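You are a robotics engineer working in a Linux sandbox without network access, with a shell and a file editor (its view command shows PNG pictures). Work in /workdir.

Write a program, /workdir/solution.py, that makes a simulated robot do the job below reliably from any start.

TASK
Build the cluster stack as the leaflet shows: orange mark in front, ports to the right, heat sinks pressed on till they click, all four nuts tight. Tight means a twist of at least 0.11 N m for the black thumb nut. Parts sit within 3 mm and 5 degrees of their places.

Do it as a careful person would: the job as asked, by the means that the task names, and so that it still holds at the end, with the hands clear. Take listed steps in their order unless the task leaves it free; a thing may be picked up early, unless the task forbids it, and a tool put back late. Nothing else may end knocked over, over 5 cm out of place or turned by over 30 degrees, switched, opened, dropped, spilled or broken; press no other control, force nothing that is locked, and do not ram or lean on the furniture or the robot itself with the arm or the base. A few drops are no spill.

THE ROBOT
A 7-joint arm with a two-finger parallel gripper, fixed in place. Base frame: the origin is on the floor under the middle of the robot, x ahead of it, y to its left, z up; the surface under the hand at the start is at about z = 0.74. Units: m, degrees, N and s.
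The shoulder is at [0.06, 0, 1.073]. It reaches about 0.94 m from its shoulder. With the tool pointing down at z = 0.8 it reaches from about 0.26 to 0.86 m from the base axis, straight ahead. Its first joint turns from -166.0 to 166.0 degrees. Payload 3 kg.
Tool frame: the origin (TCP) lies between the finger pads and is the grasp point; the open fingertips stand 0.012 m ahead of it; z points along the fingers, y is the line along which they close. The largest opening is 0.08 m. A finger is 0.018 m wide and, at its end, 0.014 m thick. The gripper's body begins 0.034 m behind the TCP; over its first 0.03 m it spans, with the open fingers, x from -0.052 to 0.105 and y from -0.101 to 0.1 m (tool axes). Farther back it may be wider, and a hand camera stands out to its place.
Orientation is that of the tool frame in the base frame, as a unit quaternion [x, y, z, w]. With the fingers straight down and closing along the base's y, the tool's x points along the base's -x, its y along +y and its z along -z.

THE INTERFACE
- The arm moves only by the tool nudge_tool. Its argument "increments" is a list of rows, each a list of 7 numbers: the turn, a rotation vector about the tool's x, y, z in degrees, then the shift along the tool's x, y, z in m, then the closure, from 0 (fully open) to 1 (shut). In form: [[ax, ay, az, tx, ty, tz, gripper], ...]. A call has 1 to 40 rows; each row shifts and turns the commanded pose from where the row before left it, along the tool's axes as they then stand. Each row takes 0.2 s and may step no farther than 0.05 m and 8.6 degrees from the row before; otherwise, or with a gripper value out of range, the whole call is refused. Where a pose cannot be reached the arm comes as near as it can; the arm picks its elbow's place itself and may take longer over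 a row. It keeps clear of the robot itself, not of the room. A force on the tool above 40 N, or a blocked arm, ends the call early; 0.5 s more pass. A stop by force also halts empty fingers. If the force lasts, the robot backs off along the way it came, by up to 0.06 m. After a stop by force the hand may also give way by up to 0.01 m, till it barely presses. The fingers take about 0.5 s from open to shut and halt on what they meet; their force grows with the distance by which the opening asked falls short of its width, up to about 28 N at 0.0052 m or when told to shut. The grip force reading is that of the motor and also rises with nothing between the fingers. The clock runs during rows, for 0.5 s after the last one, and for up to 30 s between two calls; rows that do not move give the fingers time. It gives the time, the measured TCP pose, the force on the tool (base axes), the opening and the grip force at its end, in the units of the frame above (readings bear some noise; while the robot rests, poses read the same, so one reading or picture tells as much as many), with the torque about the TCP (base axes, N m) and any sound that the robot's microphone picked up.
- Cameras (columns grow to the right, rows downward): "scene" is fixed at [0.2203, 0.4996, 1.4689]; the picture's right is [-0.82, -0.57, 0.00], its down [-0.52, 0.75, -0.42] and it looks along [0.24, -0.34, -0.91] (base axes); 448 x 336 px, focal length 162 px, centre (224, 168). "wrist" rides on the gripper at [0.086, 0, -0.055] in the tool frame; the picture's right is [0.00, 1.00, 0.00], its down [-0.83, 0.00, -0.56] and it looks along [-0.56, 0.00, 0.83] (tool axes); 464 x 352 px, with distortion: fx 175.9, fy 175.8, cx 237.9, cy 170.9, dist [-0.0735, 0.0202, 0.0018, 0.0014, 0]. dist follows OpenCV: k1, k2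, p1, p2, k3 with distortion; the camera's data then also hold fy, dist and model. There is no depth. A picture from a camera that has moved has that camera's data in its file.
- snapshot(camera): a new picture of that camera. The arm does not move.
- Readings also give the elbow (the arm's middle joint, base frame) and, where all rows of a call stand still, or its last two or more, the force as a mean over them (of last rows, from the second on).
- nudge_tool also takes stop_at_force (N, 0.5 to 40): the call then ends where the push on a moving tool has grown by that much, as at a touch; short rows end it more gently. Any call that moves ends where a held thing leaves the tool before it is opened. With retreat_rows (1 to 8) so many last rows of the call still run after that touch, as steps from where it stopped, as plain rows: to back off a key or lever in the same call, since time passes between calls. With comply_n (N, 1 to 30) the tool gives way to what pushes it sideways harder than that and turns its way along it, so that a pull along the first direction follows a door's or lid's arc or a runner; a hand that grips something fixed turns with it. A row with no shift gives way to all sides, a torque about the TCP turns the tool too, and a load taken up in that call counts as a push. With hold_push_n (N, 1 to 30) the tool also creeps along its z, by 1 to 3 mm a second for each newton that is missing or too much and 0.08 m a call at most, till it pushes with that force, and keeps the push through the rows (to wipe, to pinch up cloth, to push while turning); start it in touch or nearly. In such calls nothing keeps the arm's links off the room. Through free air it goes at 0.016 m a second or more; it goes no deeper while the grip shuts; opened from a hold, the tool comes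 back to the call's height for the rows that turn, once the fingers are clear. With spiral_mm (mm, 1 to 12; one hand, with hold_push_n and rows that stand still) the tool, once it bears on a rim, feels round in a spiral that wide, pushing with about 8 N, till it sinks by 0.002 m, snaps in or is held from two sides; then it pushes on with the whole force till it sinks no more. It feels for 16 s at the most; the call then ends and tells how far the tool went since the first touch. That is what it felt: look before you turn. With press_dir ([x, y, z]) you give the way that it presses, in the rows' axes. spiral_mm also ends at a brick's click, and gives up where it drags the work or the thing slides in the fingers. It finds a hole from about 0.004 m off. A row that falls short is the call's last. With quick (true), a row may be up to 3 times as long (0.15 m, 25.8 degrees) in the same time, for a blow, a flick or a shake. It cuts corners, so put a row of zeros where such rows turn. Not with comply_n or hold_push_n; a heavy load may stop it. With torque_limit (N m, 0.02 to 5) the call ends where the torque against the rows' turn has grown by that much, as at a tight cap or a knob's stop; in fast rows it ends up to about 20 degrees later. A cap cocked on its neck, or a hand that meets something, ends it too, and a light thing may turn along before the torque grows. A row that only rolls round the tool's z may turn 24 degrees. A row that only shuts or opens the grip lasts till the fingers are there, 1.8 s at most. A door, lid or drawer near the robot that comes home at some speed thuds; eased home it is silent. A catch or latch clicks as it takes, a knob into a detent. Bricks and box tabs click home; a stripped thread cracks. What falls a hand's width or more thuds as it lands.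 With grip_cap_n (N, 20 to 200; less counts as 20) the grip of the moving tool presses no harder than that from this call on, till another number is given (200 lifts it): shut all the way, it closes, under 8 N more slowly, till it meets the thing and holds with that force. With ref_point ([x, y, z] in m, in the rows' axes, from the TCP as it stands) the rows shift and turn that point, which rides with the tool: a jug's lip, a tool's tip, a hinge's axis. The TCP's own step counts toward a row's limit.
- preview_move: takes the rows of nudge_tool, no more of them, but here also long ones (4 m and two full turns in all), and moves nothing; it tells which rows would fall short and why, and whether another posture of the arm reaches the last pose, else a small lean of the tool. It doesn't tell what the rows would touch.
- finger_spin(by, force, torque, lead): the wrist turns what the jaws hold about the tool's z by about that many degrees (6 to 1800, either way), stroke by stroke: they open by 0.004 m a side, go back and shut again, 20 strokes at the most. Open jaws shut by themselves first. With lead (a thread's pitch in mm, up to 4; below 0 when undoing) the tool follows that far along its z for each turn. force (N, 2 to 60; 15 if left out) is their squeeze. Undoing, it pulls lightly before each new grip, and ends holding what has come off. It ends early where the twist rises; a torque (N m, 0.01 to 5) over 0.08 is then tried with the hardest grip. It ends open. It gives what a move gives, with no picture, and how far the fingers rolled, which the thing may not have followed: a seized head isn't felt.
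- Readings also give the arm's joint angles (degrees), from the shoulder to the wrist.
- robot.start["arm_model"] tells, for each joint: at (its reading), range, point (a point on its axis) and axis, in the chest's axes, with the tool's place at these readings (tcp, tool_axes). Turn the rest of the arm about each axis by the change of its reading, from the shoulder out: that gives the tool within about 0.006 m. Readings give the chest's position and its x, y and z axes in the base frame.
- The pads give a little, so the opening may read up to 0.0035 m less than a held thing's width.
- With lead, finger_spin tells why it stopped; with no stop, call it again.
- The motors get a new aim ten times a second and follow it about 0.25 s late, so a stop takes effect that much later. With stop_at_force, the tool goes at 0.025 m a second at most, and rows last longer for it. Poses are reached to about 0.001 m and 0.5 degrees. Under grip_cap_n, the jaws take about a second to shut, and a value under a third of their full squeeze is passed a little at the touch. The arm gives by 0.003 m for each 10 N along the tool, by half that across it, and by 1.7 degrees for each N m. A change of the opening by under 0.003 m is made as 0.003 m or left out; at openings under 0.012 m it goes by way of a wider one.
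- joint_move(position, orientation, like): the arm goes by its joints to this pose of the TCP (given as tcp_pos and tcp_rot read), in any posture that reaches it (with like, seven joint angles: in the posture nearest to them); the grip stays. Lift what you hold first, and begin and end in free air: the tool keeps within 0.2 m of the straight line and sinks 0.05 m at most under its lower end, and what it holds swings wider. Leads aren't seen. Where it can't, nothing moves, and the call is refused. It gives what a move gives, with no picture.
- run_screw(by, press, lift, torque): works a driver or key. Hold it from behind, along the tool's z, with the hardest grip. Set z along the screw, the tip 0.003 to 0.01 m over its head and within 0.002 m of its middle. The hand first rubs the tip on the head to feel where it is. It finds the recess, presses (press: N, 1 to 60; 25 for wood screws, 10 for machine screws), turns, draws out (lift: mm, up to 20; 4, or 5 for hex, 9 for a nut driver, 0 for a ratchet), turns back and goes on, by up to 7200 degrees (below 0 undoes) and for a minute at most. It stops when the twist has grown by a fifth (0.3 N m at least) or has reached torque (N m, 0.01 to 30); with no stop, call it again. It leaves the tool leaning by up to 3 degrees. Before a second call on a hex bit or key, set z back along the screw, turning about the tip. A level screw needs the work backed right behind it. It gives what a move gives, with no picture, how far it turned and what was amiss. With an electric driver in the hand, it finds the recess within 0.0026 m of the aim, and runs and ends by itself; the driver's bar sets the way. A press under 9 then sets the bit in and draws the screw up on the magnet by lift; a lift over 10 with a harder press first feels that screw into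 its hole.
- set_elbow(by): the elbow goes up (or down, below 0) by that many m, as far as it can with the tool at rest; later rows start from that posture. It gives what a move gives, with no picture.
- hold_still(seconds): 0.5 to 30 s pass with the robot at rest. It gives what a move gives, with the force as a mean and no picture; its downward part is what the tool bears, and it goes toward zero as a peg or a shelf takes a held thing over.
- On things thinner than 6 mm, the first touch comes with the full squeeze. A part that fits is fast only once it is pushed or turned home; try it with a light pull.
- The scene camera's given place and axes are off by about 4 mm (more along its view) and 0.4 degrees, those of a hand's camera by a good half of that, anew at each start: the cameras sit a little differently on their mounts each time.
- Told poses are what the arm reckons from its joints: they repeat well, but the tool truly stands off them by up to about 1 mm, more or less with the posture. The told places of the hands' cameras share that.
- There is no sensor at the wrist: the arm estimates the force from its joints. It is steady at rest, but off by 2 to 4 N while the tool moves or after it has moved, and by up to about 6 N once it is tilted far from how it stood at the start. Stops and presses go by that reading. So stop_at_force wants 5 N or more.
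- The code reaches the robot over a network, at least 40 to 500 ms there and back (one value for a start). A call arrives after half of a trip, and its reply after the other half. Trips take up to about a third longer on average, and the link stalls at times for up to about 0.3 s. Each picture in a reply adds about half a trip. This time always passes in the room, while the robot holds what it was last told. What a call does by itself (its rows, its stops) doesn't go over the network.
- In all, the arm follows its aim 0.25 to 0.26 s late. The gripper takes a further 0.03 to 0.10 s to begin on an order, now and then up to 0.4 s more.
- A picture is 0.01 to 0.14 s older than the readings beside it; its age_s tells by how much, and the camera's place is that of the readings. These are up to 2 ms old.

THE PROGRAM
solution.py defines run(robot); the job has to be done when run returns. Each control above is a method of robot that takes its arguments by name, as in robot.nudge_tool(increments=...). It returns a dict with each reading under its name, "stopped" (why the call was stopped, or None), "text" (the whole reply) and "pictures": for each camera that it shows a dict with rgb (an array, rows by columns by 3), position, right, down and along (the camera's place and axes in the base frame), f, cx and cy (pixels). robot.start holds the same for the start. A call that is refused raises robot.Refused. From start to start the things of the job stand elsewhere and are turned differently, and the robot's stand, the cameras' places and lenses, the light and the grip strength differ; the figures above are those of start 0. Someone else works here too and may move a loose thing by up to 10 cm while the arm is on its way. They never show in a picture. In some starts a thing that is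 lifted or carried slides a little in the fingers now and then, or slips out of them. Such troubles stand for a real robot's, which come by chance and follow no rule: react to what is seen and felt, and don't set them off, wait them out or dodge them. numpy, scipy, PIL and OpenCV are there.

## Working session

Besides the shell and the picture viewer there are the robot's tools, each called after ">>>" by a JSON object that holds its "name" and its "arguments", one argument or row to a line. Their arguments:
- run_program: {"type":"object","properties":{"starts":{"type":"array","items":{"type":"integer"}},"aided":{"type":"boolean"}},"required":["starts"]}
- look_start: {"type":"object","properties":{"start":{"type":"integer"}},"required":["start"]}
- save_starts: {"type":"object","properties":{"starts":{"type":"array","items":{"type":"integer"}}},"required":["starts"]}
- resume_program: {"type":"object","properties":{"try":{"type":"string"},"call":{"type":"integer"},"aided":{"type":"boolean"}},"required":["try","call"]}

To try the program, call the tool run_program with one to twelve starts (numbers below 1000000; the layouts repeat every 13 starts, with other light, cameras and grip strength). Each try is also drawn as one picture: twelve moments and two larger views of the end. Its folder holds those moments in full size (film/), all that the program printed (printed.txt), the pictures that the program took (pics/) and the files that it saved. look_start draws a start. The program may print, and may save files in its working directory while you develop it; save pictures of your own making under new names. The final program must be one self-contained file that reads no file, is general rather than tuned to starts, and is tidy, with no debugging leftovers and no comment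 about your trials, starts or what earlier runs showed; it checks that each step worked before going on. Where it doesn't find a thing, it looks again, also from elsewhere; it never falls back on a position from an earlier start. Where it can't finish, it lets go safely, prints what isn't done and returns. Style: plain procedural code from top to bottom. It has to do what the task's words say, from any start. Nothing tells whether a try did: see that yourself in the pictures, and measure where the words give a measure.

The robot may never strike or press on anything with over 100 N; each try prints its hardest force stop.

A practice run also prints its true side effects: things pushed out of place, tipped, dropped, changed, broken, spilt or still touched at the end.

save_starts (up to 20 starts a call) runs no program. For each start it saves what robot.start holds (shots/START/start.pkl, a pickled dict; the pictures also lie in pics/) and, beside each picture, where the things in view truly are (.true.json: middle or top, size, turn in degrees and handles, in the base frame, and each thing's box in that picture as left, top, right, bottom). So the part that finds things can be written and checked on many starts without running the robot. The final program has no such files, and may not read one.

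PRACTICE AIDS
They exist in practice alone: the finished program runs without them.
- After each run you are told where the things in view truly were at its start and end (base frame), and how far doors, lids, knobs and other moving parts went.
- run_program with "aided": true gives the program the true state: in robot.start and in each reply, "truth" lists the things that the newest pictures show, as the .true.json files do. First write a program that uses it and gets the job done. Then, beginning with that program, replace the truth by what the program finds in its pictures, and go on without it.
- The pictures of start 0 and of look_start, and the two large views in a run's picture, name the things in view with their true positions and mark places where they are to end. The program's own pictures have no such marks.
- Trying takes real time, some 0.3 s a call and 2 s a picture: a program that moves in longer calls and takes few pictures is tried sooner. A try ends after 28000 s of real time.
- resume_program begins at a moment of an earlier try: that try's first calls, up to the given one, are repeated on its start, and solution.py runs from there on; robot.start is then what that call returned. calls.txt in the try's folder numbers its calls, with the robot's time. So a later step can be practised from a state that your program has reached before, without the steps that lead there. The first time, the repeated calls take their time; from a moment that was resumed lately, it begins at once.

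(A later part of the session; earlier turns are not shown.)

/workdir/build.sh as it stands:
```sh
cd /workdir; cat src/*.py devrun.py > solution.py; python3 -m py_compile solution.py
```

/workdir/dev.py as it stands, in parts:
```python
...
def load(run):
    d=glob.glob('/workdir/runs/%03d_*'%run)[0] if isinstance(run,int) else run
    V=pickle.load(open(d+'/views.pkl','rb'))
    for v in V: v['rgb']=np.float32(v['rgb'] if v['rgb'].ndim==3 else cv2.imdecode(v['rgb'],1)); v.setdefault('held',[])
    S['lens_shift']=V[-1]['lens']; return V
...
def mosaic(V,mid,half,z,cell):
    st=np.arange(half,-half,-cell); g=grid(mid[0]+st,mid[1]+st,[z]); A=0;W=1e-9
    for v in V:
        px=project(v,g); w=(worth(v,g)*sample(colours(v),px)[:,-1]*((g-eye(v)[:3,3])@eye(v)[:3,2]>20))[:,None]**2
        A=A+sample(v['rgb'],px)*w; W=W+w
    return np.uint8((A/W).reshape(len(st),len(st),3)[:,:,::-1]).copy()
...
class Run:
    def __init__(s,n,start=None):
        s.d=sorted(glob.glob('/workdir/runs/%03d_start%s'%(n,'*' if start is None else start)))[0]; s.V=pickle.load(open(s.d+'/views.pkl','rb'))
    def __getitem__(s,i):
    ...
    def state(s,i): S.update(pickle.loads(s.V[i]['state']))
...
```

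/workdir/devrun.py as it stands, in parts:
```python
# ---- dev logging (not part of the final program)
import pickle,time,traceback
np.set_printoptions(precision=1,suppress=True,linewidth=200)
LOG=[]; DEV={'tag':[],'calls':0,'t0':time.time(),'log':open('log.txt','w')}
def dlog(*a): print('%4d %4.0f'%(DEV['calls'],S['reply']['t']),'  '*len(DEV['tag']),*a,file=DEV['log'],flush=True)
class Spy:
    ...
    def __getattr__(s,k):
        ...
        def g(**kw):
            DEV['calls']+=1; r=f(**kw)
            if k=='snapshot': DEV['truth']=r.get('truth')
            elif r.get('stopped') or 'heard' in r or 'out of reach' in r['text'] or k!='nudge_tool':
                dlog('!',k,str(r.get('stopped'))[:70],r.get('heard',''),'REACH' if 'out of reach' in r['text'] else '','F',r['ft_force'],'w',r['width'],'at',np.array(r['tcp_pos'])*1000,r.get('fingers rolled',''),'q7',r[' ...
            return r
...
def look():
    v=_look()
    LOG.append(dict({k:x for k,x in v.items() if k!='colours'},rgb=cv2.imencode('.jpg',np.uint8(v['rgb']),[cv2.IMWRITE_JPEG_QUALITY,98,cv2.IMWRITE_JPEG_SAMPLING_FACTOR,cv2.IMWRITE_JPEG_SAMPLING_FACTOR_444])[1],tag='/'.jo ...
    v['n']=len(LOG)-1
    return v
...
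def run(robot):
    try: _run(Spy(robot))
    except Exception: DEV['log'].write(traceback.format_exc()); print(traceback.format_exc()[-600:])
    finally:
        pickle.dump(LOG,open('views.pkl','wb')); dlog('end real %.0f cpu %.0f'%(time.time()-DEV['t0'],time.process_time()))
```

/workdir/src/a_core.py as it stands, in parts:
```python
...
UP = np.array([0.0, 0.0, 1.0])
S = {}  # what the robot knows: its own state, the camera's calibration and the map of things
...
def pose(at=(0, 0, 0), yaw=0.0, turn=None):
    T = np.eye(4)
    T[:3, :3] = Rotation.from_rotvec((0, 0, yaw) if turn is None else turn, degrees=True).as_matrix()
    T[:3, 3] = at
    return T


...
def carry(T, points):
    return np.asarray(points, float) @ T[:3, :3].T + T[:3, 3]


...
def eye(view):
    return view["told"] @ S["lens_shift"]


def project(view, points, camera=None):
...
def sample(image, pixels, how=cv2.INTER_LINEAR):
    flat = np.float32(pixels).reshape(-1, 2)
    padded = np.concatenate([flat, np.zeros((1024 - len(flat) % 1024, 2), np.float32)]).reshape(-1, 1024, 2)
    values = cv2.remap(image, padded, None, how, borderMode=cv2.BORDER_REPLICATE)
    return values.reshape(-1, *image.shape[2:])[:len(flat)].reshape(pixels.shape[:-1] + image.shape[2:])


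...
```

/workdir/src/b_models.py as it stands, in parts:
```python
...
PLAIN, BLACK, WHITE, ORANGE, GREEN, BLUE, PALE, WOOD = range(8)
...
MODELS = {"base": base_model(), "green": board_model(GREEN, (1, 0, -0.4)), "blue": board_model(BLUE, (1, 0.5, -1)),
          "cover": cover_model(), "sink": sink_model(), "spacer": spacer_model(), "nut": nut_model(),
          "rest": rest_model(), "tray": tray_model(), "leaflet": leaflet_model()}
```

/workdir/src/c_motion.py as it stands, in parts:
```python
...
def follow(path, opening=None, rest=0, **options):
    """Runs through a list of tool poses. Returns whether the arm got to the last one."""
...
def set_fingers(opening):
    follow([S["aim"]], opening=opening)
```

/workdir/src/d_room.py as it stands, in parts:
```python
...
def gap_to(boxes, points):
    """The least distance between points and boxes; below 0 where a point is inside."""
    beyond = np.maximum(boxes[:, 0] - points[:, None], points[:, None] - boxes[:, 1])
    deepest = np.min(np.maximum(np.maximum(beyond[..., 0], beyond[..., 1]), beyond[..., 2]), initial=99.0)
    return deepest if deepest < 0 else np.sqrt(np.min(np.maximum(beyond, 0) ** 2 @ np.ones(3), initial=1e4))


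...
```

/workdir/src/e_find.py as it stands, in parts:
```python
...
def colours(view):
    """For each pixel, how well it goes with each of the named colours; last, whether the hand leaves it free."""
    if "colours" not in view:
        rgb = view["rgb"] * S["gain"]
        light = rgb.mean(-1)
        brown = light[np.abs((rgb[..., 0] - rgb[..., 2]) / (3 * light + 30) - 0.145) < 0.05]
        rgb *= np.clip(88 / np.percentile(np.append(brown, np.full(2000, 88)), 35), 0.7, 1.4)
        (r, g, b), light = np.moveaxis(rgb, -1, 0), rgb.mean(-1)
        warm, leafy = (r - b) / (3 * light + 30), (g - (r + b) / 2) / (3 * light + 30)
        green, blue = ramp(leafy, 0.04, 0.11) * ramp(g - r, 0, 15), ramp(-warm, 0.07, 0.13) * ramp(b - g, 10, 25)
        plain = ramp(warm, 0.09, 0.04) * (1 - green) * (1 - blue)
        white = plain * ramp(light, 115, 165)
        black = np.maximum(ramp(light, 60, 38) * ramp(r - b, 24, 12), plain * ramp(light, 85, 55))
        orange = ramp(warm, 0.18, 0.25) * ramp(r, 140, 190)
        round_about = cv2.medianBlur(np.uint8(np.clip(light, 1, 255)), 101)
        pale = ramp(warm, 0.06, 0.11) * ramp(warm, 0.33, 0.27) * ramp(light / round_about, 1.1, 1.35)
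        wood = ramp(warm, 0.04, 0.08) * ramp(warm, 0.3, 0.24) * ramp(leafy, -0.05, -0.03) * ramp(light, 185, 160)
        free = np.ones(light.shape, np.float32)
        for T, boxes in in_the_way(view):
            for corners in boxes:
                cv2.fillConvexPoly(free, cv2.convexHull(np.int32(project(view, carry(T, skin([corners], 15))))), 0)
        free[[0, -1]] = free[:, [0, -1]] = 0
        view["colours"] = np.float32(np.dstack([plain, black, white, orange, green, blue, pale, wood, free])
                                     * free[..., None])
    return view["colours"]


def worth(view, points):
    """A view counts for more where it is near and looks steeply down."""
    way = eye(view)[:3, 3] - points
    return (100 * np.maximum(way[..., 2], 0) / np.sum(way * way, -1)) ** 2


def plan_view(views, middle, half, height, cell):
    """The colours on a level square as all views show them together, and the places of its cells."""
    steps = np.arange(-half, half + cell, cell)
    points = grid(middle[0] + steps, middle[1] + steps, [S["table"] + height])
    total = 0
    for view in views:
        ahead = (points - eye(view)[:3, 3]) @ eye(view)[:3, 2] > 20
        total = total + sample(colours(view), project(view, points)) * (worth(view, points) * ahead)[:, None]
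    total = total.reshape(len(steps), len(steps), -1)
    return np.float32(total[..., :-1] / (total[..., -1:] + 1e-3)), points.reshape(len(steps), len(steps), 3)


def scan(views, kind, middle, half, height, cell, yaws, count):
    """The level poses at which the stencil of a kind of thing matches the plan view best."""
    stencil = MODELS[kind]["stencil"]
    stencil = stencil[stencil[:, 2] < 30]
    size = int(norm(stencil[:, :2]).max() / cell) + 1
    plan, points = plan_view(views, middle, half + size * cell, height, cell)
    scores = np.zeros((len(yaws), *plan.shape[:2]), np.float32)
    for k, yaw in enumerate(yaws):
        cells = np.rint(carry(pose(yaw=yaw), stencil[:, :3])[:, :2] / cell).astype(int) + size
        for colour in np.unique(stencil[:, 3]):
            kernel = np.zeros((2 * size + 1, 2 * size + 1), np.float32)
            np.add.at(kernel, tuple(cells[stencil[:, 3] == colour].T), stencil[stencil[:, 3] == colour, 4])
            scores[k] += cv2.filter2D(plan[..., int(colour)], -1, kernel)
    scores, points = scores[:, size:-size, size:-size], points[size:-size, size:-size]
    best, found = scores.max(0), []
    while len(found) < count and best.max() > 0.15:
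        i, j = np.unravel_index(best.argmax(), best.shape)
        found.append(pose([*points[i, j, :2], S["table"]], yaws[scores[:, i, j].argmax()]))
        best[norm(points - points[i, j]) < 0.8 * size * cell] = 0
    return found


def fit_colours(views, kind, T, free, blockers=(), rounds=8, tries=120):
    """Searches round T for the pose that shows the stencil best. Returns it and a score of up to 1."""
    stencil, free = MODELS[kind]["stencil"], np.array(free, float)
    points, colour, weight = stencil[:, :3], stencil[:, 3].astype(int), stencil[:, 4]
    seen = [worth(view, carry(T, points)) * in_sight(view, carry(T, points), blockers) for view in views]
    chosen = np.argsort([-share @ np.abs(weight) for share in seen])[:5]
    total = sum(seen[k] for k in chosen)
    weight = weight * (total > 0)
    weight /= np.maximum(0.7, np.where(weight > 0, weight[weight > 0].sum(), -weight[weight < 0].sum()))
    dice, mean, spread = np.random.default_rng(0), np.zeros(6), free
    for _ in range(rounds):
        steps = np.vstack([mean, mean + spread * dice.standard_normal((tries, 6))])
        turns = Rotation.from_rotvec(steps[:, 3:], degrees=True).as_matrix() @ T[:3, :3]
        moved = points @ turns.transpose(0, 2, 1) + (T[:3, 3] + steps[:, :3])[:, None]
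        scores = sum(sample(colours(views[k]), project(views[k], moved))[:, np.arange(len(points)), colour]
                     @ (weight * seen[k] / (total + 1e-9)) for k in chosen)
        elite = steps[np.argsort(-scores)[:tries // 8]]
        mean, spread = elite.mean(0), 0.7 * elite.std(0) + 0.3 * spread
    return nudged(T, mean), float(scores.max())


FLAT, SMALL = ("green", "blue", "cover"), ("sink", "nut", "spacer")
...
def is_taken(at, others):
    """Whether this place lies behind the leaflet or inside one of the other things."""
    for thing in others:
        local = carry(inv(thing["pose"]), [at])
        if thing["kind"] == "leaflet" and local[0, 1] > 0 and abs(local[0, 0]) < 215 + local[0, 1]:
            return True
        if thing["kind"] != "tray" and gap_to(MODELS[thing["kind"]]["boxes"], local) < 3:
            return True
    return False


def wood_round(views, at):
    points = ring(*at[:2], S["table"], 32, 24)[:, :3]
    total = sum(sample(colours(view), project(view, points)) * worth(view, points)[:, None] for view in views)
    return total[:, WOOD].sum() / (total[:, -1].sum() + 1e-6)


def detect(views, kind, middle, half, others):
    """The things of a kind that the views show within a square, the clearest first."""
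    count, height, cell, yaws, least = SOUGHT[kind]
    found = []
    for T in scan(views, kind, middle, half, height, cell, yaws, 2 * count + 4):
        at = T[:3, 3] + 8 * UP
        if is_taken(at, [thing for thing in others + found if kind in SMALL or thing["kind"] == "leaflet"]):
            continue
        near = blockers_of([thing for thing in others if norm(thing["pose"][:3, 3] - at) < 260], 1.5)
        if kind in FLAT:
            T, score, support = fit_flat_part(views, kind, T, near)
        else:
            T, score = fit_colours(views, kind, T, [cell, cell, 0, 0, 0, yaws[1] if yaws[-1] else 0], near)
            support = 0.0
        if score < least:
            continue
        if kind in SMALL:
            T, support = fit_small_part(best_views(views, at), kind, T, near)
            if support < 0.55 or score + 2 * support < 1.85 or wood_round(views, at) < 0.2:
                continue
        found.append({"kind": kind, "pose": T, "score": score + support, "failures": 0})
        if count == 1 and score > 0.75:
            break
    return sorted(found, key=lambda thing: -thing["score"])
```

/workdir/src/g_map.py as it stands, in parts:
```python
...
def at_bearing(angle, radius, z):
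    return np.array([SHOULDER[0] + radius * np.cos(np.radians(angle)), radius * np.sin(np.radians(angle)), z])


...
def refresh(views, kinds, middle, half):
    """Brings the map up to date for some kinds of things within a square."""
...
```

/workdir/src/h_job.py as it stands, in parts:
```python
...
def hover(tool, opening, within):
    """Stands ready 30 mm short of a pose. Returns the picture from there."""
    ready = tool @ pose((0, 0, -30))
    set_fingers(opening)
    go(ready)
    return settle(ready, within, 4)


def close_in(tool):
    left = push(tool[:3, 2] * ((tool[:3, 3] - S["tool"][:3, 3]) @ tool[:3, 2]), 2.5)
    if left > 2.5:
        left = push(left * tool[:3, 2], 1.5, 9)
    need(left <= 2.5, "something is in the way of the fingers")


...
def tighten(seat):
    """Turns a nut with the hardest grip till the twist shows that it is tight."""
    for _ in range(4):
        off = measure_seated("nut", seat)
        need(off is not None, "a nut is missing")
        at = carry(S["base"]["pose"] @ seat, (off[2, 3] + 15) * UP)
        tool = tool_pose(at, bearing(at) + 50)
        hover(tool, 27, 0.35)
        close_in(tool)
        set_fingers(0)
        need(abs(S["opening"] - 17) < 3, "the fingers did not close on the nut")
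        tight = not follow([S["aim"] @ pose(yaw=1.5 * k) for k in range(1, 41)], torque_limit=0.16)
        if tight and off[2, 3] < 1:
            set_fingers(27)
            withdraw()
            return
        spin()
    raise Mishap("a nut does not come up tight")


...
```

```bash
cd /workdir && python3 - <<'E'
import re
def sub(f,a,b):
    s=open(f).read(); assert s.count(a)==1,(f,a,s.count(a)); open(f,'w').write(s.replace(a,b))
f='src/e_find.py'
sub(f,'''        view["colours"] = np.float32(np.dstack([plain, black, white, orange, green, blue, pale, wood, free])
                                     * free[..., None])
    return view["colours"]
''','''        view["colours"] = np.uint8(255 * np.dstack([plain, black, white, orange, green, blue, pale, wood, free])
                                   * free[..., None])
    return view["colours"]


def colours_at(view, points):
    return sample(colours(view), project(view, points)) / np.float32(255)
''')
sub(f,'''    total = 0
    for view in views:
        ahead = (points - eye(view)[:3, 3]) @ eye(view)[:3, 2] > 20
        total = total + sample(colours(view), project(view, points)) * (worth(view, points) * ahead)[:, None]
    total = total.reshape(len(steps), len(steps), -1)
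    return np.float32(total[..., :-1] / (total[..., -1:] + 1e-3)), points.reshape(len(steps), len(steps), 3)
''','''    total = np.zeros((len(points), WOOD + 2), np.float32)
    for view, first in itertools.product(views, range(0, len(points), 20000)):
        some = points[first:first + 20000]
        ahead = (some - eye(view)[:3, 3]) @ eye(view)[:3, 2] > 20
        total[first:first + 20000] += colours_at(view, some) * (worth(view, some) * ahead)[:, None]
    total = total.reshape(len(steps), len(steps), -1)
    return total[..., :-1] / (total[..., -1:] + 1e-3), points.reshape(len(steps), len(steps), 3)
''')
sub(f,'''    scores = np.zeros((len(yaws), *plan.shape[:2]), np.float32)
    for k, yaw in enumerate(yaws):
        cells = np.rint(carry(pose(yaw=yaw), stencil[:, :3])[:, :2] / cell).astype(int) + size
''','''    points = points[size:-size, size:-size]
    best, turned, found = np.zeros(points.shape[:2]), np.zeros(points.shape[:2]), []
    for yaw in yaws:
        cells, score = np.rint(carry(pose(yaw=yaw), stencil[:, :3])[:, :2] / cell).astype(int) + size, 0
''')
sub(f,'''            scores[k] += cv2.filter2D(plan[..., int(colour)], -1, kernel)
    scores, points = scores[:, size:-size, size:-size], points[size:-size, size:-size]
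    best, found = scores.max(0), []
''','''            score = score + cv2.filter2D(plan[..., int(colour)], -1, kernel)[size:-size, size:-size]
        turned[score > best], best = yaw, np.maximum(best, score)
''')
sub(f,'yaws[scores[:, i, j].argmax()]','turned[i, j]')
sub(f,'sum(sample(colours(views[k]), project(views[k], moved))[:, np.arange','sum(colours_at(views[k], moved)[:, np.arange')
sub(f,'sum(sample(colours(view), project(view, points)) * worth','sum(colours_at(view, points) * worth')
sub(f,'''        if thing["kind"] != "tray" and gap_to(MODELS[thing["kind"]]["boxes"], local) < 3:
''','''        least = {"tray": -99, "base": 6}.get(thing["kind"], 3)
        if gap_to(MODELS[thing["kind"]]["boxes"], local) < least:
''')
sub(f,'''            if support < 0.55 or score + 2 * support < 1.85 or wood_round(views, at) < 0.2:
                continue
''','''            if support < 0.55 or score + 2 * support < 1.85 or wood_round(views, at) < 0.2:
                continue
            if is_taken(T[:3, 3] + 8 * UP, others + found):
                continue
''')
f='src/h_job.py'
sub(f,'''        hover(tool, 27, 0.35)
        close_in(tool)
        set_fingers(0)
''','''        hover(tool, 27, 0.35)
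        close_in(tool)
        follow([S["aim"] @ pose(yaw=2 * k) for k in range(1, 4)])
        set_fingers(0)
''')
f='devrun.py'
sub(f,"dlog('end real %.0f cpu %.0f'%(time.time()-DEV['t0'],time.process_time()))","dlog('end real %.0f cpu %.0f mem %d'%(time.time()-DEV['t0'],time.process_time(),resource.getrusage(0).ru_maxrss/1e3))")
sub(f,"import pickle,time,traceback","import pickle,time,traceback,resource")
sub(f,"'out of reach' in r['text'] or k!='nudge_tool':","('out of reach' in r['text'] and k!='set_elbow') or k=='finger_spin' or 'torque_limit' in kw:")
sub(f,"'q7',r['joint angles'][6])","'q7',r['joint angles'][6],'Tz',r['ft_torque'][2])")
# stream views to disk
sub(f,"    LOG.append(dict({k:x","    LOG.append(0); pickle.dump(dict({k:x")
sub(f,"state=state()))","state=state()),DEV['views'])")
sub(f,"'log':open('log.txt','w')","'log':open('log.txt','w'),'views':open('views.pk2','wb')")
sub(f,"pickle.dump(LOG,open('views.pkl','wb'));","DEV['views'].close();")
f='dev.py'
sub(f,"s.V=pickle.load(open(s.d+'/views.pkl','rb'))","""s.V=[]
        if glob.glob(s.d+'/views.pkl'): s.V=pickle.load(open(s.d+'/views.pkl','rb')); return
        f=open(s.d+'/views.pk2','rb')
        try:
            while 1: s.V.append(pickle.load(f))
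        except Exception: pass""")
sub(f,"sample(colours(v),px)[:,-1]","sample(colours(v),px)[:,-1]/255.")
E
cat > t1.py <<'E'
from dev import *
import resource
r=Run(24); r.state(5); V=r[1:5]; t0=time.time()
print(resource.getrusage(0).ru_maxrss/1e3)
for k,h in(('leaflet',800),('tray',800),('base',750)):
    print([(t['kind'],t['pose'][:2,3],round(t['score'],2)) for t in detect(V,k,(400,0),h,[])[:2]],time.time()-t0,resource.getrusage(0).ru_maxrss/1e3)
r.state(13); V=r[12:26]
refresh(V,[*FLAT,'rest',*SMALL],at_bearing(35,640,740),480)
print([(t['kind'],t['pose'][:2,3],round(t['score'],2)) for t in S['loose']],time.time()-t0,resource.getrusage(0).ru_maxrss/1e3)
E
python3 t1.py
```

```text
125.744
[('leaflet', array([689.42, 471.19]), 0.83)] 1.4609825611114502 162.728
[('tray', array([245.74, 631.83]), 0.92)] 1.9143073558807373 162.728
[('base', array([492.21, 297.47]), 0.85)] 3.8711955547332764 176.1
[('leaflet', array([689.39, 471.19]), 0.83), ('tray', array([245.81, 631.79]), 0.92), ('green', array([769.13, 222.25]), np.float64(1.88)), ('blue', array([462.14, 572.52]), np.float64(1.81)), ('cover', array([626.27, 405.84]), np.float64(1.84)), ('rest', array([625.1 , 408.62]), 0.89), ('sink', array([695.26, 187.85]), np.float64(1.86)), ('sink', array([619.51, 235.68]), np.float64(1.84)), ('nut', array([657.7 , 131.07]), np.float64(1.85)), ('nut', array([582.56, 101.02]), np.float64(1.85)), ('nut', array([652.71, 207.94]), np.float64(1.79)), ('nut', array([555.02, 133.51]), np.float64(1.67)), ('nut', array([109.72, 805.27]), np.float64(1.25)), ('spacer', array([448.01, 420.15]), np.float64(1.92)), ('spacer', array([549.02, 546.88]), np.float64(1.89)), ('spacer', array([461.99, 207.16]), np.float64(1.87)), ('spacer', array([359.93, 424.63]), np.float64(1.87)), ('spacer', array([354.81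, 522.67]), np.float64(1.86)), ('spacer', array([622.27, 151.95]), np.float64(1.86)), ('spacer', array([402.53, 370.66]), np.float64(1.84)), ('spacer', array([533.85, 167.16]), np.float64(1.69))] 10.946701765060425 205.88
```

```bash
cd /workdir && python3 - <<'E'
def sub(f,a,b):
    s=open(f).read(); assert s.count(a)==1,(f,a,s.count(a)); open(f,'w').write(s.replace(a,b))
sub('devrun.py',"'Tz',r['ft_torque'][2])","'Tz',S['reply']['ft_torque'][2],r['ft_torque'][2])")
E
sh build.sh; python3 -c "import ast;ast.parse(open('solution.py').read())"
```

```text
(no output)
```

>>> {"name": "run_program", "arguments": {
  "starts": [26,27,28,29,30,31,32,33,35,36,37,38],
  "aided": true
}}

```text
start 26: the program ran to its end; ended at 2211 s after 986 calls; force stops 0; side effects: none; picture: runs/025_start26/film.png
truly, at the start (base frame, m): cluster base middle [0.344, 0.427, 0.781], turned 120.0 degrees; green node board middle [0.473, 0.31, 0.749], turned -74.0 degrees; white spacer middle [0.293, 0.634, 0.751], turned 78.0 degrees; white spacer middle [0.168, 0.523, 0.751], turned 51.0 degrees; white spacer middle [0.391, 0.565, 0.751], turned 43.0 degrees; white spacer middle [0.262, 0.742, 0.751], turned -74.0 degrees; blue node board middle [0.481, 0.644, 0.765], turned 133.0 degrees; white spacer middle [0.22, 0.511, 0.751], turned -76.0 degrees; white spacer middle [0.186, 0.586, 0.751], turned 39.0 degrees; white spacer middle [0.245, 0.665, 0.751], turned -21.0 degrees; white spacer middle [0.469, 0.522, 0.751], turned -88.0 degrees; vented cover middle [0.572, 0.569, 0.758], turned -45.0 degrees; clip-on heat sink middle [0.526, 0.398, 0.747], turned -125.0 degrees; clip-on heat sink middle [0.627, 0.423, 0.747], turned 119.0 degrees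; black thumb nut middle [0.516, 0.475, 0.745], turned 66.0 degrees; black thumb nut middle [0.569, 0.371, 0.745], turned -71.0 degrees
truly, at the end (base frame, m): cluster base middle [0.344, 0.423, 0.781], turned -31.0 degrees; green node board middle [0.345, 0.422, 0.771], turned -31.0 degrees; white spacer middle [0.299, 0.424, 0.775], turned -106.0 degrees; white spacer middle [0.366, 0.384, 0.798], turned 96.0 degrees; blue node board middle [0.345, 0.423, 0.794], turned -31.0 degrees; white spacer middle [0.299, 0.424, 0.798], turned -158.0 degrees; white spacer middle [0.366, 0.384, 0.775], turned 101.0 degrees; vented cover middle [0.344, 0.423, 0.811], turned 149.0 degrees; clip-on heat sink middle [0.336, 0.426, 0.795], turned -31.0 degrees; black thumb nut middle [0.366, 0.384, 0.818], turned -89.0 degrees; black thumb nut middle [0.322, 0.462, 0.818], turned 150.0 degrees; black thumb nut middle [0.299, 0.424, 0.818], turned 141.0 degrees; black thumb nut middle [0.389, 0.422, 0.818], turned -147.0 degrees; board rest middle [0.572, 0.569, 0.748], turned -45.0 degrees
truly, parts that move: kitchen scale tare button slides from 0 (shut) to 2 (open) mm: -0 at the start, -0 to -0 on the way, -0 at the end; charger lid turns from 0 (shut) to 110 (open) degrees: -0 at the start, -0 to -0 on the way, -0 at the end
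sink: it lies badly in the hand
The stack is built and its nuts are tight.

start 27: the program ran to its end; ended at 320 s after 202 calls; force stops 0; side effects: none; picture: runs/025_start27/film.png
truly, at the start (base frame, m): cluster base middle [0.425, 0.535, 0.781], turned 131.0 degrees; green node board middle [0.605, 0.424, 0.764], turned 73.0 degrees; white spacer middle [0.256, 0.684, 0.751], turned 19.0 degrees; white spacer middle [0.225, 0.624, 0.751], turned -88.0 degrees; white spacer middle [0.186, 0.534, 0.751], turned 63.0 degrees; white spacer middle [0.358, 0.453, 0.751], turned -173.0 degrees; blue node board middle [0.239, 0.761, 0.749], turned 45.0 degrees; white spacer middle [0.108, 0.627, 0.751], turned 49.0 degrees; white spacer middle [0.218, 0.468, 0.751], turned 161.0 degrees; white spacer middle [0.288, 0.499, 0.751], turned 4.0 degrees; white spacer middle [0.258, 0.574, 0.751], turned -49.0 degrees; vented cover middle [0.524, 0.575, 0.758], turned -41.0 degrees; clip-on heat sink middle [0.559, 0.395, 0.747], turned 96.0 degrees; clip-on heat sink middle [0.617, 0.36, 0.747], turned 155.0 degrees; black thumb nut middle [0.393, 0.424, 0.745], turned -21.0 degrees; black thumb nut middle [0.358, 0.35, 0.745], turned -55.0 degrees
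truly, at the end (base frame, m): cluster base middle [0.425, 0.535, 0.781], turned 131.0 degrees; green node board middle [0.552, 0.532, 0.755], turned -100.0 degrees; white spacer middle [0.225, 0.624, 0.751], turned -88.0 degrees; white spacer middle [0.186, 0.534, 0.751], turned 63.0 degrees; white spacer middle [0.358, 0.453, 0.751], turned -173.0 degrees; blue node board middle [0.239, 0.761, 0.749], turned 45.0 degrees; white spacer middle [0.218, 0.468, 0.751], turned 161.0 degrees; white spacer middle [0.288, 0.499, 0.751], turned 4.0 degrees; white spacer middle [0.258, 0.574, 0.751], turned -49.0 degrees; vented cover middle [0.524, 0.576, 0.758], turned -41.0 degrees; clip-on heat sink middle [0.559, 0.395, 0.747], turned 96.0 degrees; clip-on heat sink middle [0.617, 0.36, 0.747], turned 155.0 degrees; black thumb nut middle [0.393, 0.424, 0.745], turned -21.0 degrees; black thumb nut middle [0.358, 0.35, 0.745], turned -55.0 degrees; cluster leaflet middle [0.601, 0.747, 0.873], turned -52.0 degrees; board rest middle [0.524, 0.575, 0.748], turned -41.0 degrees
truly, parts that move: kitchen scale tare button slides from 0 (shut) to 2 (open) mm: -0 at the start, -0 to -0 on the way, -0 at the end; charger lid turns from 0 (shut) to 110 (open) degrees: -0 at the start, -0 to -0 on the way, -0 at the end
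green: it slipped out of the fingers
green: it does not show clearly
green: it is not where it was
green: it does not show clearly
green: it does not show clearly
green: it is not where it was
green: it does not show clearly
green: it does not show clearly
green: it is not where it was
green: it is not where it was
Not done: green, sink, spacer, spacer, spacer, spacer, blue, sink, spacer, spacer, spacer, spacer, cover, nut, nut, nut, nut

start 28: the program ran to its end; ended at 2046 s after 1503 calls; force stops 0; side effects: none; picture: runs/025_start28/film.png
truly, at the start (base frame, m): cluster base middle [0.369, 0.493, 0.781], turned -133.0 degrees; green node board middle [0.552, 0.361, 0.749], turned 76.0 degrees; white spacer middle [0.602, 0.5, 0.751], turned -52.0 degrees; blue node board middle [0.238, 0.57, 0.749], turned 114.0 degrees; white spacer middle [0.503, 0.511, 0.751], turned -157.0 degrees; white spacer middle [0.477, 0.464, 0.751], turned -100.0 degrees; vented cover middle [0.505, 0.663, 0.758], turned -44.0 degrees; clip-on heat sink middle [0.534, 0.482, 0.747], turned -57.0 degrees; clip-on heat sink middle [0.646, 0.459, 0.747], turned -75.0 degrees; black thumb nut middle [0.417, 0.355, 0.745], turned -25.0 degrees; black thumb nut middle [0.411, 0.427, 0.745], turned -43.0 degrees; black thumb nut middle [0.63, 0.366, 0.745], turned -67.0 degrees; kitchen scale tare button middle [0.668, -0.109, 0.759], slid to -0.0 (shut 0.0, open 0.002)
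truly, at the end (base frame, m): cluster base middle [0.369, 0.492, 0.781], turned -133.0 degrees; green node board middle [0.369, 0.492, 0.771], turned -133.0 degrees; white spacer middle [0.38, 0.536, 0.798], turned 52.0 degrees; white spacer middle [0.359, 0.449, 0.798], turned -113.0 degrees; white spacer middle [0.327, 0.479, 0.774], turned 130.0 degrees; blue node board middle [0.369, 0.492, 0.794], turned -133.0 degrees; white spacer middle [0.327, 0.478, 0.798], turned -40.0 degrees; white spacer middle [0.412, 0.506, 0.774], turned -160.0 degrees; white spacer middle [0.38, 0.536, 0.774], turned -1.0 degrees; vented cover middle [0.275, 0.677, 0.742], turned -83.0 degrees; clip-on heat sink middle [0.374, 0.5, 0.795], turned -43.0 degrees; black thumb nut middle [0.429, 0.57, 0.745], turned -23.0 degrees; black thumb nut middle [0.411, 0.427, 0.745], turned -43.0 degrees; board rest middle [0.505, 0.663, 0.748], turned -44.0 degrees; cluster leaflet middle [0.561, 0.818, 0.873], turned -45.0 degrees; grey tray middle [0.138, 0.887, 0.752], turned -45.0 degrees
truly, parts that move: kitchen scale tare button slides from 0 (shut) to 2 (open) mm: -0 at the start, -0 to -0 on the way, -0 at the end; charger lid turns from 0 (shut) to 110 (open) degrees: -0 at the start, -0 to -0 on the way, -0 at the end
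base: there is no clear way
sink: it lies badly in the hand
spacer: it does not stay still
spacer: it does not stay still
cover: the hand can't get at it
cover: the hand can't get at it
cover: the hand can't get at it
cover: the hand can't get at it
cover: the hand can't get at it
cover: the hand can't get at it
cover: the hand can't get at it
cover: the hand can't get at it
cover: the hand can't get at it
cover: the hand can't get at it
Not done: cover, nut, nut, nut, nut

start 29: the program ran to its end; ended at 1339 s after 1040 calls; force stops 0; side effects: none; picture: runs/025_start29/film.png
truly, at the start (base frame, m): cluster base middle [0.726, 0.013, 0.781], turned 78.0 degrees; green node board middle [0.882, -0.201, 0.757], turned -74.0 degrees; white spacer middle [0.621, 0.233, 0.751], turned 29.0 degrees; white spacer middle [0.576, 0.048, 0.751], turned 153.0 degrees; white spacer middle [0.652, 0.255, 0.751], turned -105.0 degrees; white spacer middle [0.652, -0.096, 0.751], turned 60.0 degrees; blue node board middle [0.741, -0.166, 0.749], turned -113.0 degrees; white spacer middle [0.864, 0.216, 0.751], turned 139.0 degrees; white spacer middle [0.62, -0.11, 0.751], turned -155.0 degrees; white spacer middle [0.841, 0.183, 0.751], turned -75.0 degrees; white spacer middle [0.665, 0.15, 0.751], turned 107.0 degrees; vented cover middle [0.894, -0.045, 0.758], turned -79.0 degrees; clip-on heat sink middle [0.796, -0.113, 0.747], turned -120.0 degrees; black thumb nut middle [0.636, -0.033, 0.745], turned -93.0 degrees; black thumb nut middle [0.704, -0.134, 0.745], turned -15.0 degrees; black thumb nut middle [0.745, -0.229, 0.745], turned -62.0 degrees
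truly, at the end (base frame, m): cluster base middle [0.726, 0.013, 0.781], turned 78.0 degrees; green node board middle [0.726, 0.014, 0.771], turned 78.0 degrees; blue node board middle [0.726, 0.014, 0.794], turned 78.0 degrees; vented cover middle [0.724, 0.022, 0.812], turned -132.0 degrees; grey tray middle [0.775, 0.43, 0.752], turned -90.0 degrees
truly, parts that move: kitchen scale tare button slides from 0 (shut) to 2 (open) mm: -0 at the start, -0 to -0 on the way, -0 at the end
green: it slipped out of the fingers
sink: it lies badly in the hand
cover: the hand can't get at it
cover: the hand can't get at it
cover: the hand can't get at it
cover: the hand can't get at it
cover: it slipped out of the fingers
cover: it is not where it was
cover: none is to be seen
cover: none is to be seen
cover: none is to be seen
cover: none is to be seen
Not done: cover, nut, nut, nut, nut

start 30: the program ran to its end; ended at 2290 s after 1122 calls; force stops 0; side effects: none; picture: runs/025_start30/film.png
truly, at the start (base frame, m): cluster base middle [0.663, 0.104, 0.781], turned -100.0 degrees; green node board middle [0.709, -0.189, 0.749], turned 173.0 degrees; white spacer middle [0.746, 0.152, 0.751], turned -53.0 degrees; white spacer middle [0.671, 0.212, 0.751], turned 170.0 degrees; white spacer middle [0.783, -0.053, 0.751], turned 106.0 degrees; blue node board middle [0.921, -0.096, 0.768], turned 65.0 degrees; white spacer middle [0.779, 0.12, 0.751], turned 172.0 degrees; white spacer middle [0.789, 0.16, 0.751], turned -28.0 degrees; white spacer middle [0.747, 0.255, 0.751], turned 152.0 degrees; vented cover middle [0.907, 0.013, 0.758], turned -81.0 degrees; clip-on heat sink middle [0.826, -0.041, 0.747], turned -165.0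 degrees; clip-on heat sink middle [0.814, -0.18, 0.747], turned -127.0 degrees; black thumb nut middle [0.619, -0.004, 0.745], turned 109.0 degrees; black thumb nut middle [0.709, -0.008, 0.745], turned -72.0 degrees; black thumb nut middle [0.634, -0.06, 0.745], turned -112.0 degrees; black thumb nut middle [0.621, -0.199, 0.745], turned -75.0 degrees
truly, at the end (base frame, m): cluster base middle [0.662, 0.103, 0.781], turned -82.0 degrees; green node board middle [0.662, 0.102, 0.771], turned -82.0 degrees; white spacer middle [0.646, 0.062, 0.775], turned 145.0 degrees; white spacer middle [0.646, 0.061, 0.798], turned 124.0 degrees; blue node board middle [0.663, 0.102, 0.794], turned -82.0 degrees; vented cover middle [0.663, 0.103, 0.811], turned -82.0 degrees; clip-on heat sink middle [0.66, 0.111, 0.795], turned -172.0 degrees; black thumb nut middle [0.689, 0.067, 0.818], turned 112.0 degrees; black thumb nut middle [0.635, 0.139, 0.818], turned -7.0 degrees; black thumb nut middle [0.679, 0.145, 0.818], turned -92.0 degrees; black thumb nut middle [0.646, 0.061, 0.818], turned -49.0 degrees; board rest middle [0.906, 0.013, 0.748], turned -81.0 degrees
truly, parts that move: kitchen scale tare button slides from 0 (shut) to 2 (open) mm: -0 at the start, -0 to -0 on the way, -0 at the end; stapler arm turns from 0 (shut) to 9 (open) degrees: -0 at the start, -0 to -0 on the way, -0 at the end; desk lamp switch slides from 0 (shut) to 2 (open) mm: -0 at the start, -0 to -0 on the way, -0 at the end
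sink: it lies badly in the hand
sink: it lies badly in the hand
sink: it lies badly in the hand
sink: it lies badly in the hand
sink: it lies badly in the hand
The stack is built and its nuts are tight.

start 31: the program ran to its end; ended at 2048 s after 866 calls; force stops 0; side effects: none; picture: runs/025_start31/film.png
truly, at the start (base frame, m): cluster base middle [0.667, 0.281, 0.781], turned 37.0 degrees; green node board middle [0.757, 0.132, 0.755], turned 38.0 degrees; white spacer middle [0.468, 0.517, 0.751], turned -49.0 degrees; white spacer middle [0.347, 0.424, 0.751], turned 99.0 degrees; white spacer middle [0.459, 0.327, 0.751], turned 4.0 degrees; white spacer middle [0.586, 0.398, 0.751], turned -152.0 degrees; blue node board middle [0.725, 0.453, 0.765], turned -50.0 degrees; white spacer middle [0.596, 0.214, 0.751], turned -4.0 degrees; white spacer middle [0.536, 0.485, 0.751], turned 145.0 degrees; white spacer middle [0.474, 0.405, 0.751], turned -1.0 degrees; white spacer middle [0.583, 0.331, 0.751], turned 39.0 degrees; vented cover middle [0.808, 0.355, 0.758], turned -50.0 degrees; clip-on heat sink middle [0.755, 0.24, 0.747], turned -34.0 degrees; clip-on heat sink middle [0.852, 0.216, 0.747], turned -72.0 degrees; grey tray middle [0.385, 0.64, 0.752], turned -45.0 degrees
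truly, at the end (base frame, m): cluster base middle [0.665, 0.279, 0.781], turned -63.0 degrees; green node board middle [0.666, 0.279, 0.771], turned -63.0 degrees; white spacer middle [0.663, 0.234, 0.798], turned -124.0 degrees; white spacer middle [0.628, 0.304, 0.775], turned 165.0 degrees; white spacer middle [0.663, 0.234, 0.775], turned 149.0 degrees; blue node board middle [0.665, 0.278, 0.794], turned -63.0 degrees; white spacer middle [0.628, 0.305, 0.798], turned 23.0 degrees; vented cover middle [0.665, 0.279, 0.811], turned -64.0 degrees; clip-on heat sink middle [0.659, 0.285, 0.795], turned 117.0 degrees; black thumb nut middle [0.627, 0.304, 0.818], turned 170.0 degrees; black thumb nut middle [0.702, 0.255, 0.818], turned -129.0 degrees; black thumb nut middle [0.667, 0.324, 0.818], turned -150.0 degrees; black thumb nut middle [0.663, 0.235, 0.818], turned 155.0 degrees; board rest middle [0.808, 0.355, 0.748], turned -50.0 degrees; cluster leaflet middle [0.924, 0.495, 0.873], turned -43.0 degrees
truly, parts that move: kitchen scale tare button slides from 0 (shut) to 2 (open) mm: -0 at the start, -0 to -0 on the way, -0 at the end
The stack is built and its nuts are tight.

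start 32: the program ran to its end; ended at 1301 s after 940 calls; force stops 0; side effects: none; picture: runs/025_start32/film.png
truly, at the start (base frame, m): cluster base middle [0.397, 0.406, 0.781], turned 151.0 degrees; green node board middle [0.614, 0.415, 0.758], turned 87.0 degrees; white spacer middle [0.279, 0.332, 0.751], turned -114.0 degrees; white spacer middle [0.206, 0.605, 0.751], turned 36.0 degrees; white spacer middle [0.403, 0.502, 0.751], turned -138.0 degrees; blue node board middle [0.35, 0.627, 0.765], turned -142.0 degrees; white spacer middle [0.407, 0.537, 0.751], turned -27.0 degrees; white spacer middle [0.311, 0.504, 0.751], turned -77.0 degrees; vented cover middle [0.454, 0.618, 0.758], turned 1.0 degrees; clip-on heat sink middle [0.599, 0.552, 0.747], turned 11.0 degrees; clip-on heat sink middle [0.67, 0.537, 0.747], turned -147.0 degrees; grey tray middle [0.02, 0.525, 0.752], turned 0.0 degrees
truly, at the end (base frame, m): cluster base middle [0.397, 0.406, 0.781], turned 151.0 degrees; green node board middle [0.396, 0.407, 0.771], turned 150.0 degrees; blue node board middle [0.396, 0.406, 0.794], turned 151.0 degrees; vented cover middle [0.454, 0.618, 0.758], turned 1.0 degrees; grey tray middle [0.02, 0.525, 0.752], turned 0.0 degrees; cluster leaflet middle [0.474, 0.855, 0.873], turned 13.0 degrees
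truly, parts that move: kitchen scale tare button slides from 0 (shut) to 2 (open) mm: -0 at the start, -0 to -0 on the way, -0 at the end
sink: it lies badly in the hand
sink: it does not show clearly
sink: it lies badly in the hand
sink: it does not show clearly
sink: it does not show clearly
sink: it does not show clearly
sink: none is to be seen
sink: it does not show clearly
sink: it does not show clearly
sink: it does not show clearly
sink: it does not show clearly
sink: none is to be seen
sink: none is to be seen
Not done: sink, spacer, spacer, spacer, spacer, cover, nut, nut, nut, nut

start 33: the program ran to its end; ended at 2723 s after 1072 calls; force stops 0; side effects: none; picture: runs/025_start33/film.png
truly, at the start (base frame, m): cluster base middle [0.415, 0.299, 0.781], turned 132.0 degrees; green node board middle [0.678, 0.279, 0.763], turned 31.0 degrees; white spacer middle [0.604, 0.402, 0.751], turned 32.0 degrees; blue node board middle [0.758, 0.398, 0.76], turned 126.0 degrees; white spacer middle [0.676, 0.509, 0.751], turned 11.0 degrees; white spacer middle [0.239, 0.525, 0.751], turned 110.0 degrees; vented cover middle [0.598, 0.508, 0.758], turned -41.0 degrees; clip-on heat sink middle [0.721, 0.248, 0.747], turned -36.0 degrees; black thumb nut middle [0.567, 0.31, 0.745], turned -59.0 degrees; black thumb nut middle [0.527, 0.206, 0.745], turned -35.0 degrees; black thumb nut middle [0.604, 0.135, 0.745], turned -72.0 degrees; black thumb nut middle [0.562, 0.181, 0.745], turned -48.0 degrees
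truly, at the end (base frame, m): cluster base middle [0.41, 0.297, 0.781], turned -48.0 degrees; green node board middle [0.411, 0.297, 0.771], turned -48.0 degrees; white spacer middle [0.367, 0.311, 0.798], turned 142.0 degrees; white spacer middle [0.367, 0.312, 0.775], turned 57.0 degrees; blue node board middle [0.411, 0.297, 0.794], turned -48.0 degrees; white spacer middle [0.419, 0.254, 0.798], turned -19.0 degrees; white spacer middle [0.419, 0.253, 0.775], turned -97.0 degrees; vented cover middle [0.41, 0.298, 0.811], turned 132.0 degrees; clip-on heat sink middle [0.403, 0.302, 0.795], turned 132.0 degrees; black thumb nut middle [0.4, 0.341, 0.818], turned 55.0 degrees; black thumb nut middle [0.452, 0.283, 0.818], turned -162.0 degrees; black thumb nut middle [0.419, 0.254, 0.818], turned 125.0 degrees; black thumb nut middle [0.367, 0.312, 0.818], turned 151.0 degrees; board rest middle [0.598, 0.508, 0.748], turned -41.0 degrees
truly, parts that move: kitchen scale tare button slides from 0 (shut) to 2 (open) mm: -0 at the start, -0 to -0 on the way, -0 at the end
The stack is built and its nuts are tight.

start 35: the program ran to its end; ended at 2063 s after 1004 calls; force stops 1, the hardest at 40 N; side effects: none; picture: runs/025_start35/film.png
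truly, at the start (base frame, m): cluster base middle [0.438, 0.512, 0.781], turned -115.0 degrees; green node board middle [0.6, 0.327, 0.754], turned 79.0 degrees; white spacer middle [0.354, 0.576, 0.751], turned -13.0 degrees; white spacer middle [0.282, 0.704, 0.751], turned -72.0 degrees; white spacer middle [0.3, 0.543, 0.751], turned 76.0 degrees; blue node board middle [0.446, 0.712, 0.765], turned -48.0 degrees; white spacer middle [0.222, 0.647, 0.751], turned 75.0 degrees; white spacer middle [0.25, 0.732, 0.751], turned 89.0 degrees; vented cover middle [0.533, 0.617, 0.758], turned -48.0 degrees; clip-on heat sink middle [0.543, 0.43, 0.747], turned -56.0 degrees; clip-on heat sink middle [0.637, 0.413, 0.747], turned -177.0 degrees
truly, at the end (base frame, m): cluster base middle [0.436, 0.51, 0.781], turned -38.0 degrees; green node board middle [0.437, 0.51, 0.771], turned -38.0 degrees; blue node board middle [0.437, 0.51, 0.794], turned -38.0 degrees; white spacer middle [0.453, 0.47, 0.775], turned 177.0 degrees; white spacer middle [0.453, 0.469, 0.798], turned -61.0 degrees; vented cover middle [0.436, 0.511, 0.811], turned -38.0 degrees; clip-on heat sink middle [0.428, 0.514, 0.795], turned 142.0 degrees; black thumb nut middle [0.392, 0.517, 0.818], turned 46.0 degrees; black thumb nut middle [0.453, 0.469, 0.818], turned -27.0 degrees; black thumb nut middle [0.48, 0.503, 0.818], turned 87.0 degrees; black thumb nut middle [0.419, 0.552, 0.818], turned 23.0 degrees; board rest middle [0.533, 0.617, 0.748], turned -48.0 degrees; cluster leaflet middle [0.735, 0.735, 0.873], turned -37.0 degrees
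truly, parts that move: charger lid turns from 0 (shut) to 110 (open) degrees: -0 at the start, -0 to -0 on the way, -0 at the end; kitchen scale tare button slides from 0 (shut) to 2 (open) mm: -0 at the start, -0 to -0 on the way, -0 at the end
The stack is built and its nuts are tight.

start 36: the program ran to its end; ended at 2092 s after 974 calls; force stops 0; side effects: none; picture: runs/025_start36/film.png
truly, at the start (base frame, m): cluster base middle [0.37, 0.413, 0.781], turned 107.0 degrees; green node board middle [0.706, 0.617, 0.757], turned -129.0 degrees; white spacer middle [0.361, 0.56, 0.751], turned -97.0 degrees; white spacer middle [0.279, 0.487, 0.751], turned 156.0 degrees; white spacer middle [0.563, 0.511, 0.751], turned -61.0 degrees; white spacer middle [0.176, 0.453, 0.751], turned -149.0 degrees; blue node board middle [0.268, 0.641, 0.762], turned 147.0 degrees; white spacer middle [0.27, 0.357, 0.751], turned 152.0 degrees; white spacer middle [0.262, 0.563, 0.751], turned 15.0 degrees; white spacer middle [0.203, 0.485, 0.751], turned -170.0 degrees; white spacer middle [0.482, 0.574, 0.751], turned 85.0 degrees; vented cover middle [0.442, 0.636, 0.758], turned 3.0 degrees; clip-on heat sink middle [0.629, 0.488, 0.747], turned 29.0 degrees; clip-on heat sink middle [0.675, 0.569, 0.747], turned 14.0 degrees; black thumb nut middle [0.49, 0.458, 0.745], turned 37.0 degrees; black thumb nut middle [0.513, 0.362, 0.745], turned 34.0 degrees
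truly, at the end (base frame, m): cluster base middle [0.367, 0.409, 0.781], turned -35.0 degrees; green node board middle [0.367, 0.408, 0.771], turned -35.0 degrees; white spacer middle [0.386, 0.369, 0.798], turned 146.0 degrees; blue node board middle [0.367, 0.408, 0.794], turned -35.0 degrees; white spacer middle [0.386, 0.368, 0.775], turned -5.0 degrees; vented cover middle [0.366, 0.409, 0.811], turned -35.0 degrees; clip-on heat sink middle [0.359, 0.412, 0.795], turned -125.0 degrees; black thumb nut middle [0.322, 0.413, 0.818], turned 159.0 degrees; black thumb nut middle [0.411, 0.405, 0.818], turned -96.0 degrees; black thumb nut middle [0.386, 0.369, 0.818], turned -115.0 degrees; black thumb nut middle [0.347, 0.449, 0.818], turned 148.0 degrees; board rest middle [0.442, 0.636, 0.748], turned 3.0 degrees
truly, parts that move: kitchen scale tare button slides from 0 (shut) to 2 (open) mm: -0 at the start, -0 to -0 on the way, -0 at the end
spacer: it is not where it was
nut: it slipped out of the fingers
The stack is built and its nuts are tight.

start 37: the program ran to its end; ended at 1380 s after 1086 calls; force stops 0; side effects: none; picture: runs/025_start37/film.png
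truly, at the start (base frame, m): cluster base middle [0.404, 0.556, 0.781], turned -47.0 degrees; green node board middle [0.636, 0.4, 0.76], turned -146.0 degrees; white spacer middle [0.356, 0.706, 0.751], turned -115.0 degrees; white spacer middle [0.436, 0.426, 0.751], turned -59.0 degrees; white spacer middle [0.368, 0.413, 0.751], turned -174.0 degrees; white spacer middle [0.505, 0.559, 0.751], turned -92.0 degrees; blue node board middle [0.275, 0.592, 0.749], turned -135.0 degrees; white spacer middle [0.485, 0.472, 0.751], turned 120.0 degrees; white spacer middle [0.19, 0.62, 0.751], turned 154.0 degrees; white spacer middle [0.373, 0.473, 0.751], turned 78.0 degrees; white spacer middle [0.131, 0.656, 0.751], turned 78.0 degrees; vented cover middle [0.531, 0.675, 0.758], turned -39.0 degrees; clip-on heat sink middle [0.487, 0.608, 0.747], turned -15.0 degrees; clip-on heat sink middle [0.614, 0.423, 0.747], turned -76.0 degrees; black thumb nut middle [0.406, 0.384, 0.745], turned -81.0 degrees
truly, at the end (base frame, m): cluster base middle [0.402, 0.556, 0.781], turned -46.0 degrees; green node board middle [0.406, 0.554, 0.77], turned -46.0 degrees; blue node board middle [0.403, 0.556, 0.793], turned -46.0 degrees; white spacer middle [0.131, 0.656, 0.751], turned 78.0 degrees; vented cover middle [0.531, 0.675, 0.758], turned -39.0 degrees; clip-on heat sink middle [0.487, 0.608, 0.747], turned -15.0 degrees; grey tray middle [0.138, 0.887, 0.752], turned -45.0 degrees
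truly, parts that move: charger lid turns from 0 (shut) to 110 (open) degrees: -0 at the start, -0 to -0 on the way, -0 at the end; kitchen scale tare button slides from 0 (shut) to 2 (open) mm: -0 at the start, -0 to -0 on the way, -0 at the end; stapler arm turns from 0 (shut) to 9 (open) degrees: -0 at the start, -0 to -0 on the way, -0 at the end
sink: none is to be seen
sink: none is to be seen
sink: none is to be seen
sink: none is to be seen
sink: none is to be seen
sink: none is to be seen
sink: none is to be seen
sink: none is to be seen
sink: none is to be seen
sink: none is to be seen
Not done: sink, spacer, spacer, spacer, spacer, cover, nut, nut, nut, nut

start 38: the program ran to its end; ended at 1060 s after 702 calls; force stops 0; side effects: none; picture: runs/025_start38/film.png
truly, at the start (base frame, m): cluster base middle [0.462, 0.484, 0.781], turned -63.0 degrees; green node board middle [0.684, 0.436, 0.769], turned 27.0 degrees; white spacer middle [0.322, 0.481, 0.751], turned -53.0 degrees; white spacer middle [0.32, 0.601, 0.751], turned -176.0 degrees; white spacer middle [0.388, 0.372, 0.751], turned 127.0 degrees; white spacer middle [0.242, 0.552, 0.751], turned 44.0 degrees; blue node board middle [0.34, 0.751, 0.752], turned -67.0 degrees; white spacer middle [0.316, 0.531, 0.751], turned 7.0 degrees; white spacer middle [0.305, 0.57, 0.751], turned 128.0 degrees; white spacer middle [0.358, 0.401, 0.751], turned 29.0 degrees; white spacer middle [0.279, 0.48, 0.751], turned -65.0 degrees; vented cover middle [0.506, 0.613, 0.758], turned -40.0 degrees; clip-on heat sink middle [0.539, 0.368, 0.747], turned -73.0 degrees; clip-on heat sink middle [0.675, 0.446, 0.747], turned -66.0 degrees; black thumb nut middle [0.561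, 0.436, 0.745], turned 21.0 degrees; black thumb nut middle [0.487, 0.332, 0.745], turned 26.0 degrees
truly, at the end (base frame, m): cluster base middle [0.462, 0.484, 0.781], turned -63.0 degrees; green node board middle [0.462, 0.483, 0.771], turned -63.0 degrees; white spacer middle [0.32, 0.601, 0.751], turned -176.0 degrees; blue node board middle [0.34, 0.751, 0.752], turned -67.0 degrees; vented cover middle [0.506, 0.613, 0.758], turned -40.0 degrees; clip-on heat sink middle [0.458, 0.489, 0.773], turned -75.0 degrees; clip-on heat sink middle [0.469, 0.478, 0.786], turned -9.0 degrees; black thumb nut middle [0.561, 0.436, 0.745], turned 21.0 degrees; black thumb nut middle [0.487, 0.332, 0.745], turned 26.0 degrees; black thumb nut middle [0.413, 0.291, 0.745], turned -52.0 degrees; grey tray middle [0.138, 0.817, 0.752], turned -45.0 degrees; board rest middle [0.506, 0.613, 0.748], turned -40.0 degrees; cluster leaflet middle [0.592, 0.772, 0.873], turned -49.0 degrees
truly, parts that move: kitchen scale tare button slides from 0 (shut) to 2 (open) mm: -0 at the start, -0 to -0 on the way, -0 at the end; charger lid turns from 0 (shut) to 110 (open) degrees: -0 at the start, -0 to -0 on the way, -0 at the end; stapler arm turns from 0 (shut) to 9 (open) degrees: -0 at the start, -0 to -0 on the way, -0 at the end
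sink: it slipped out of the fingers
sink: it slipped out of the fingers
sink: it slipped out of the fingers
sink: none is to be seen
sink: none is to be seen
sink: none is to be seen
sink: none is to be seen
sink: none is to be seen
sink: none is to be seen
sink: none is to be seen
Not done: sink, spacer, spacer, spacer, spacer, blue, sink, spacer, spacer, spacer, spacer, cover, nut, nut, nut, nut
```

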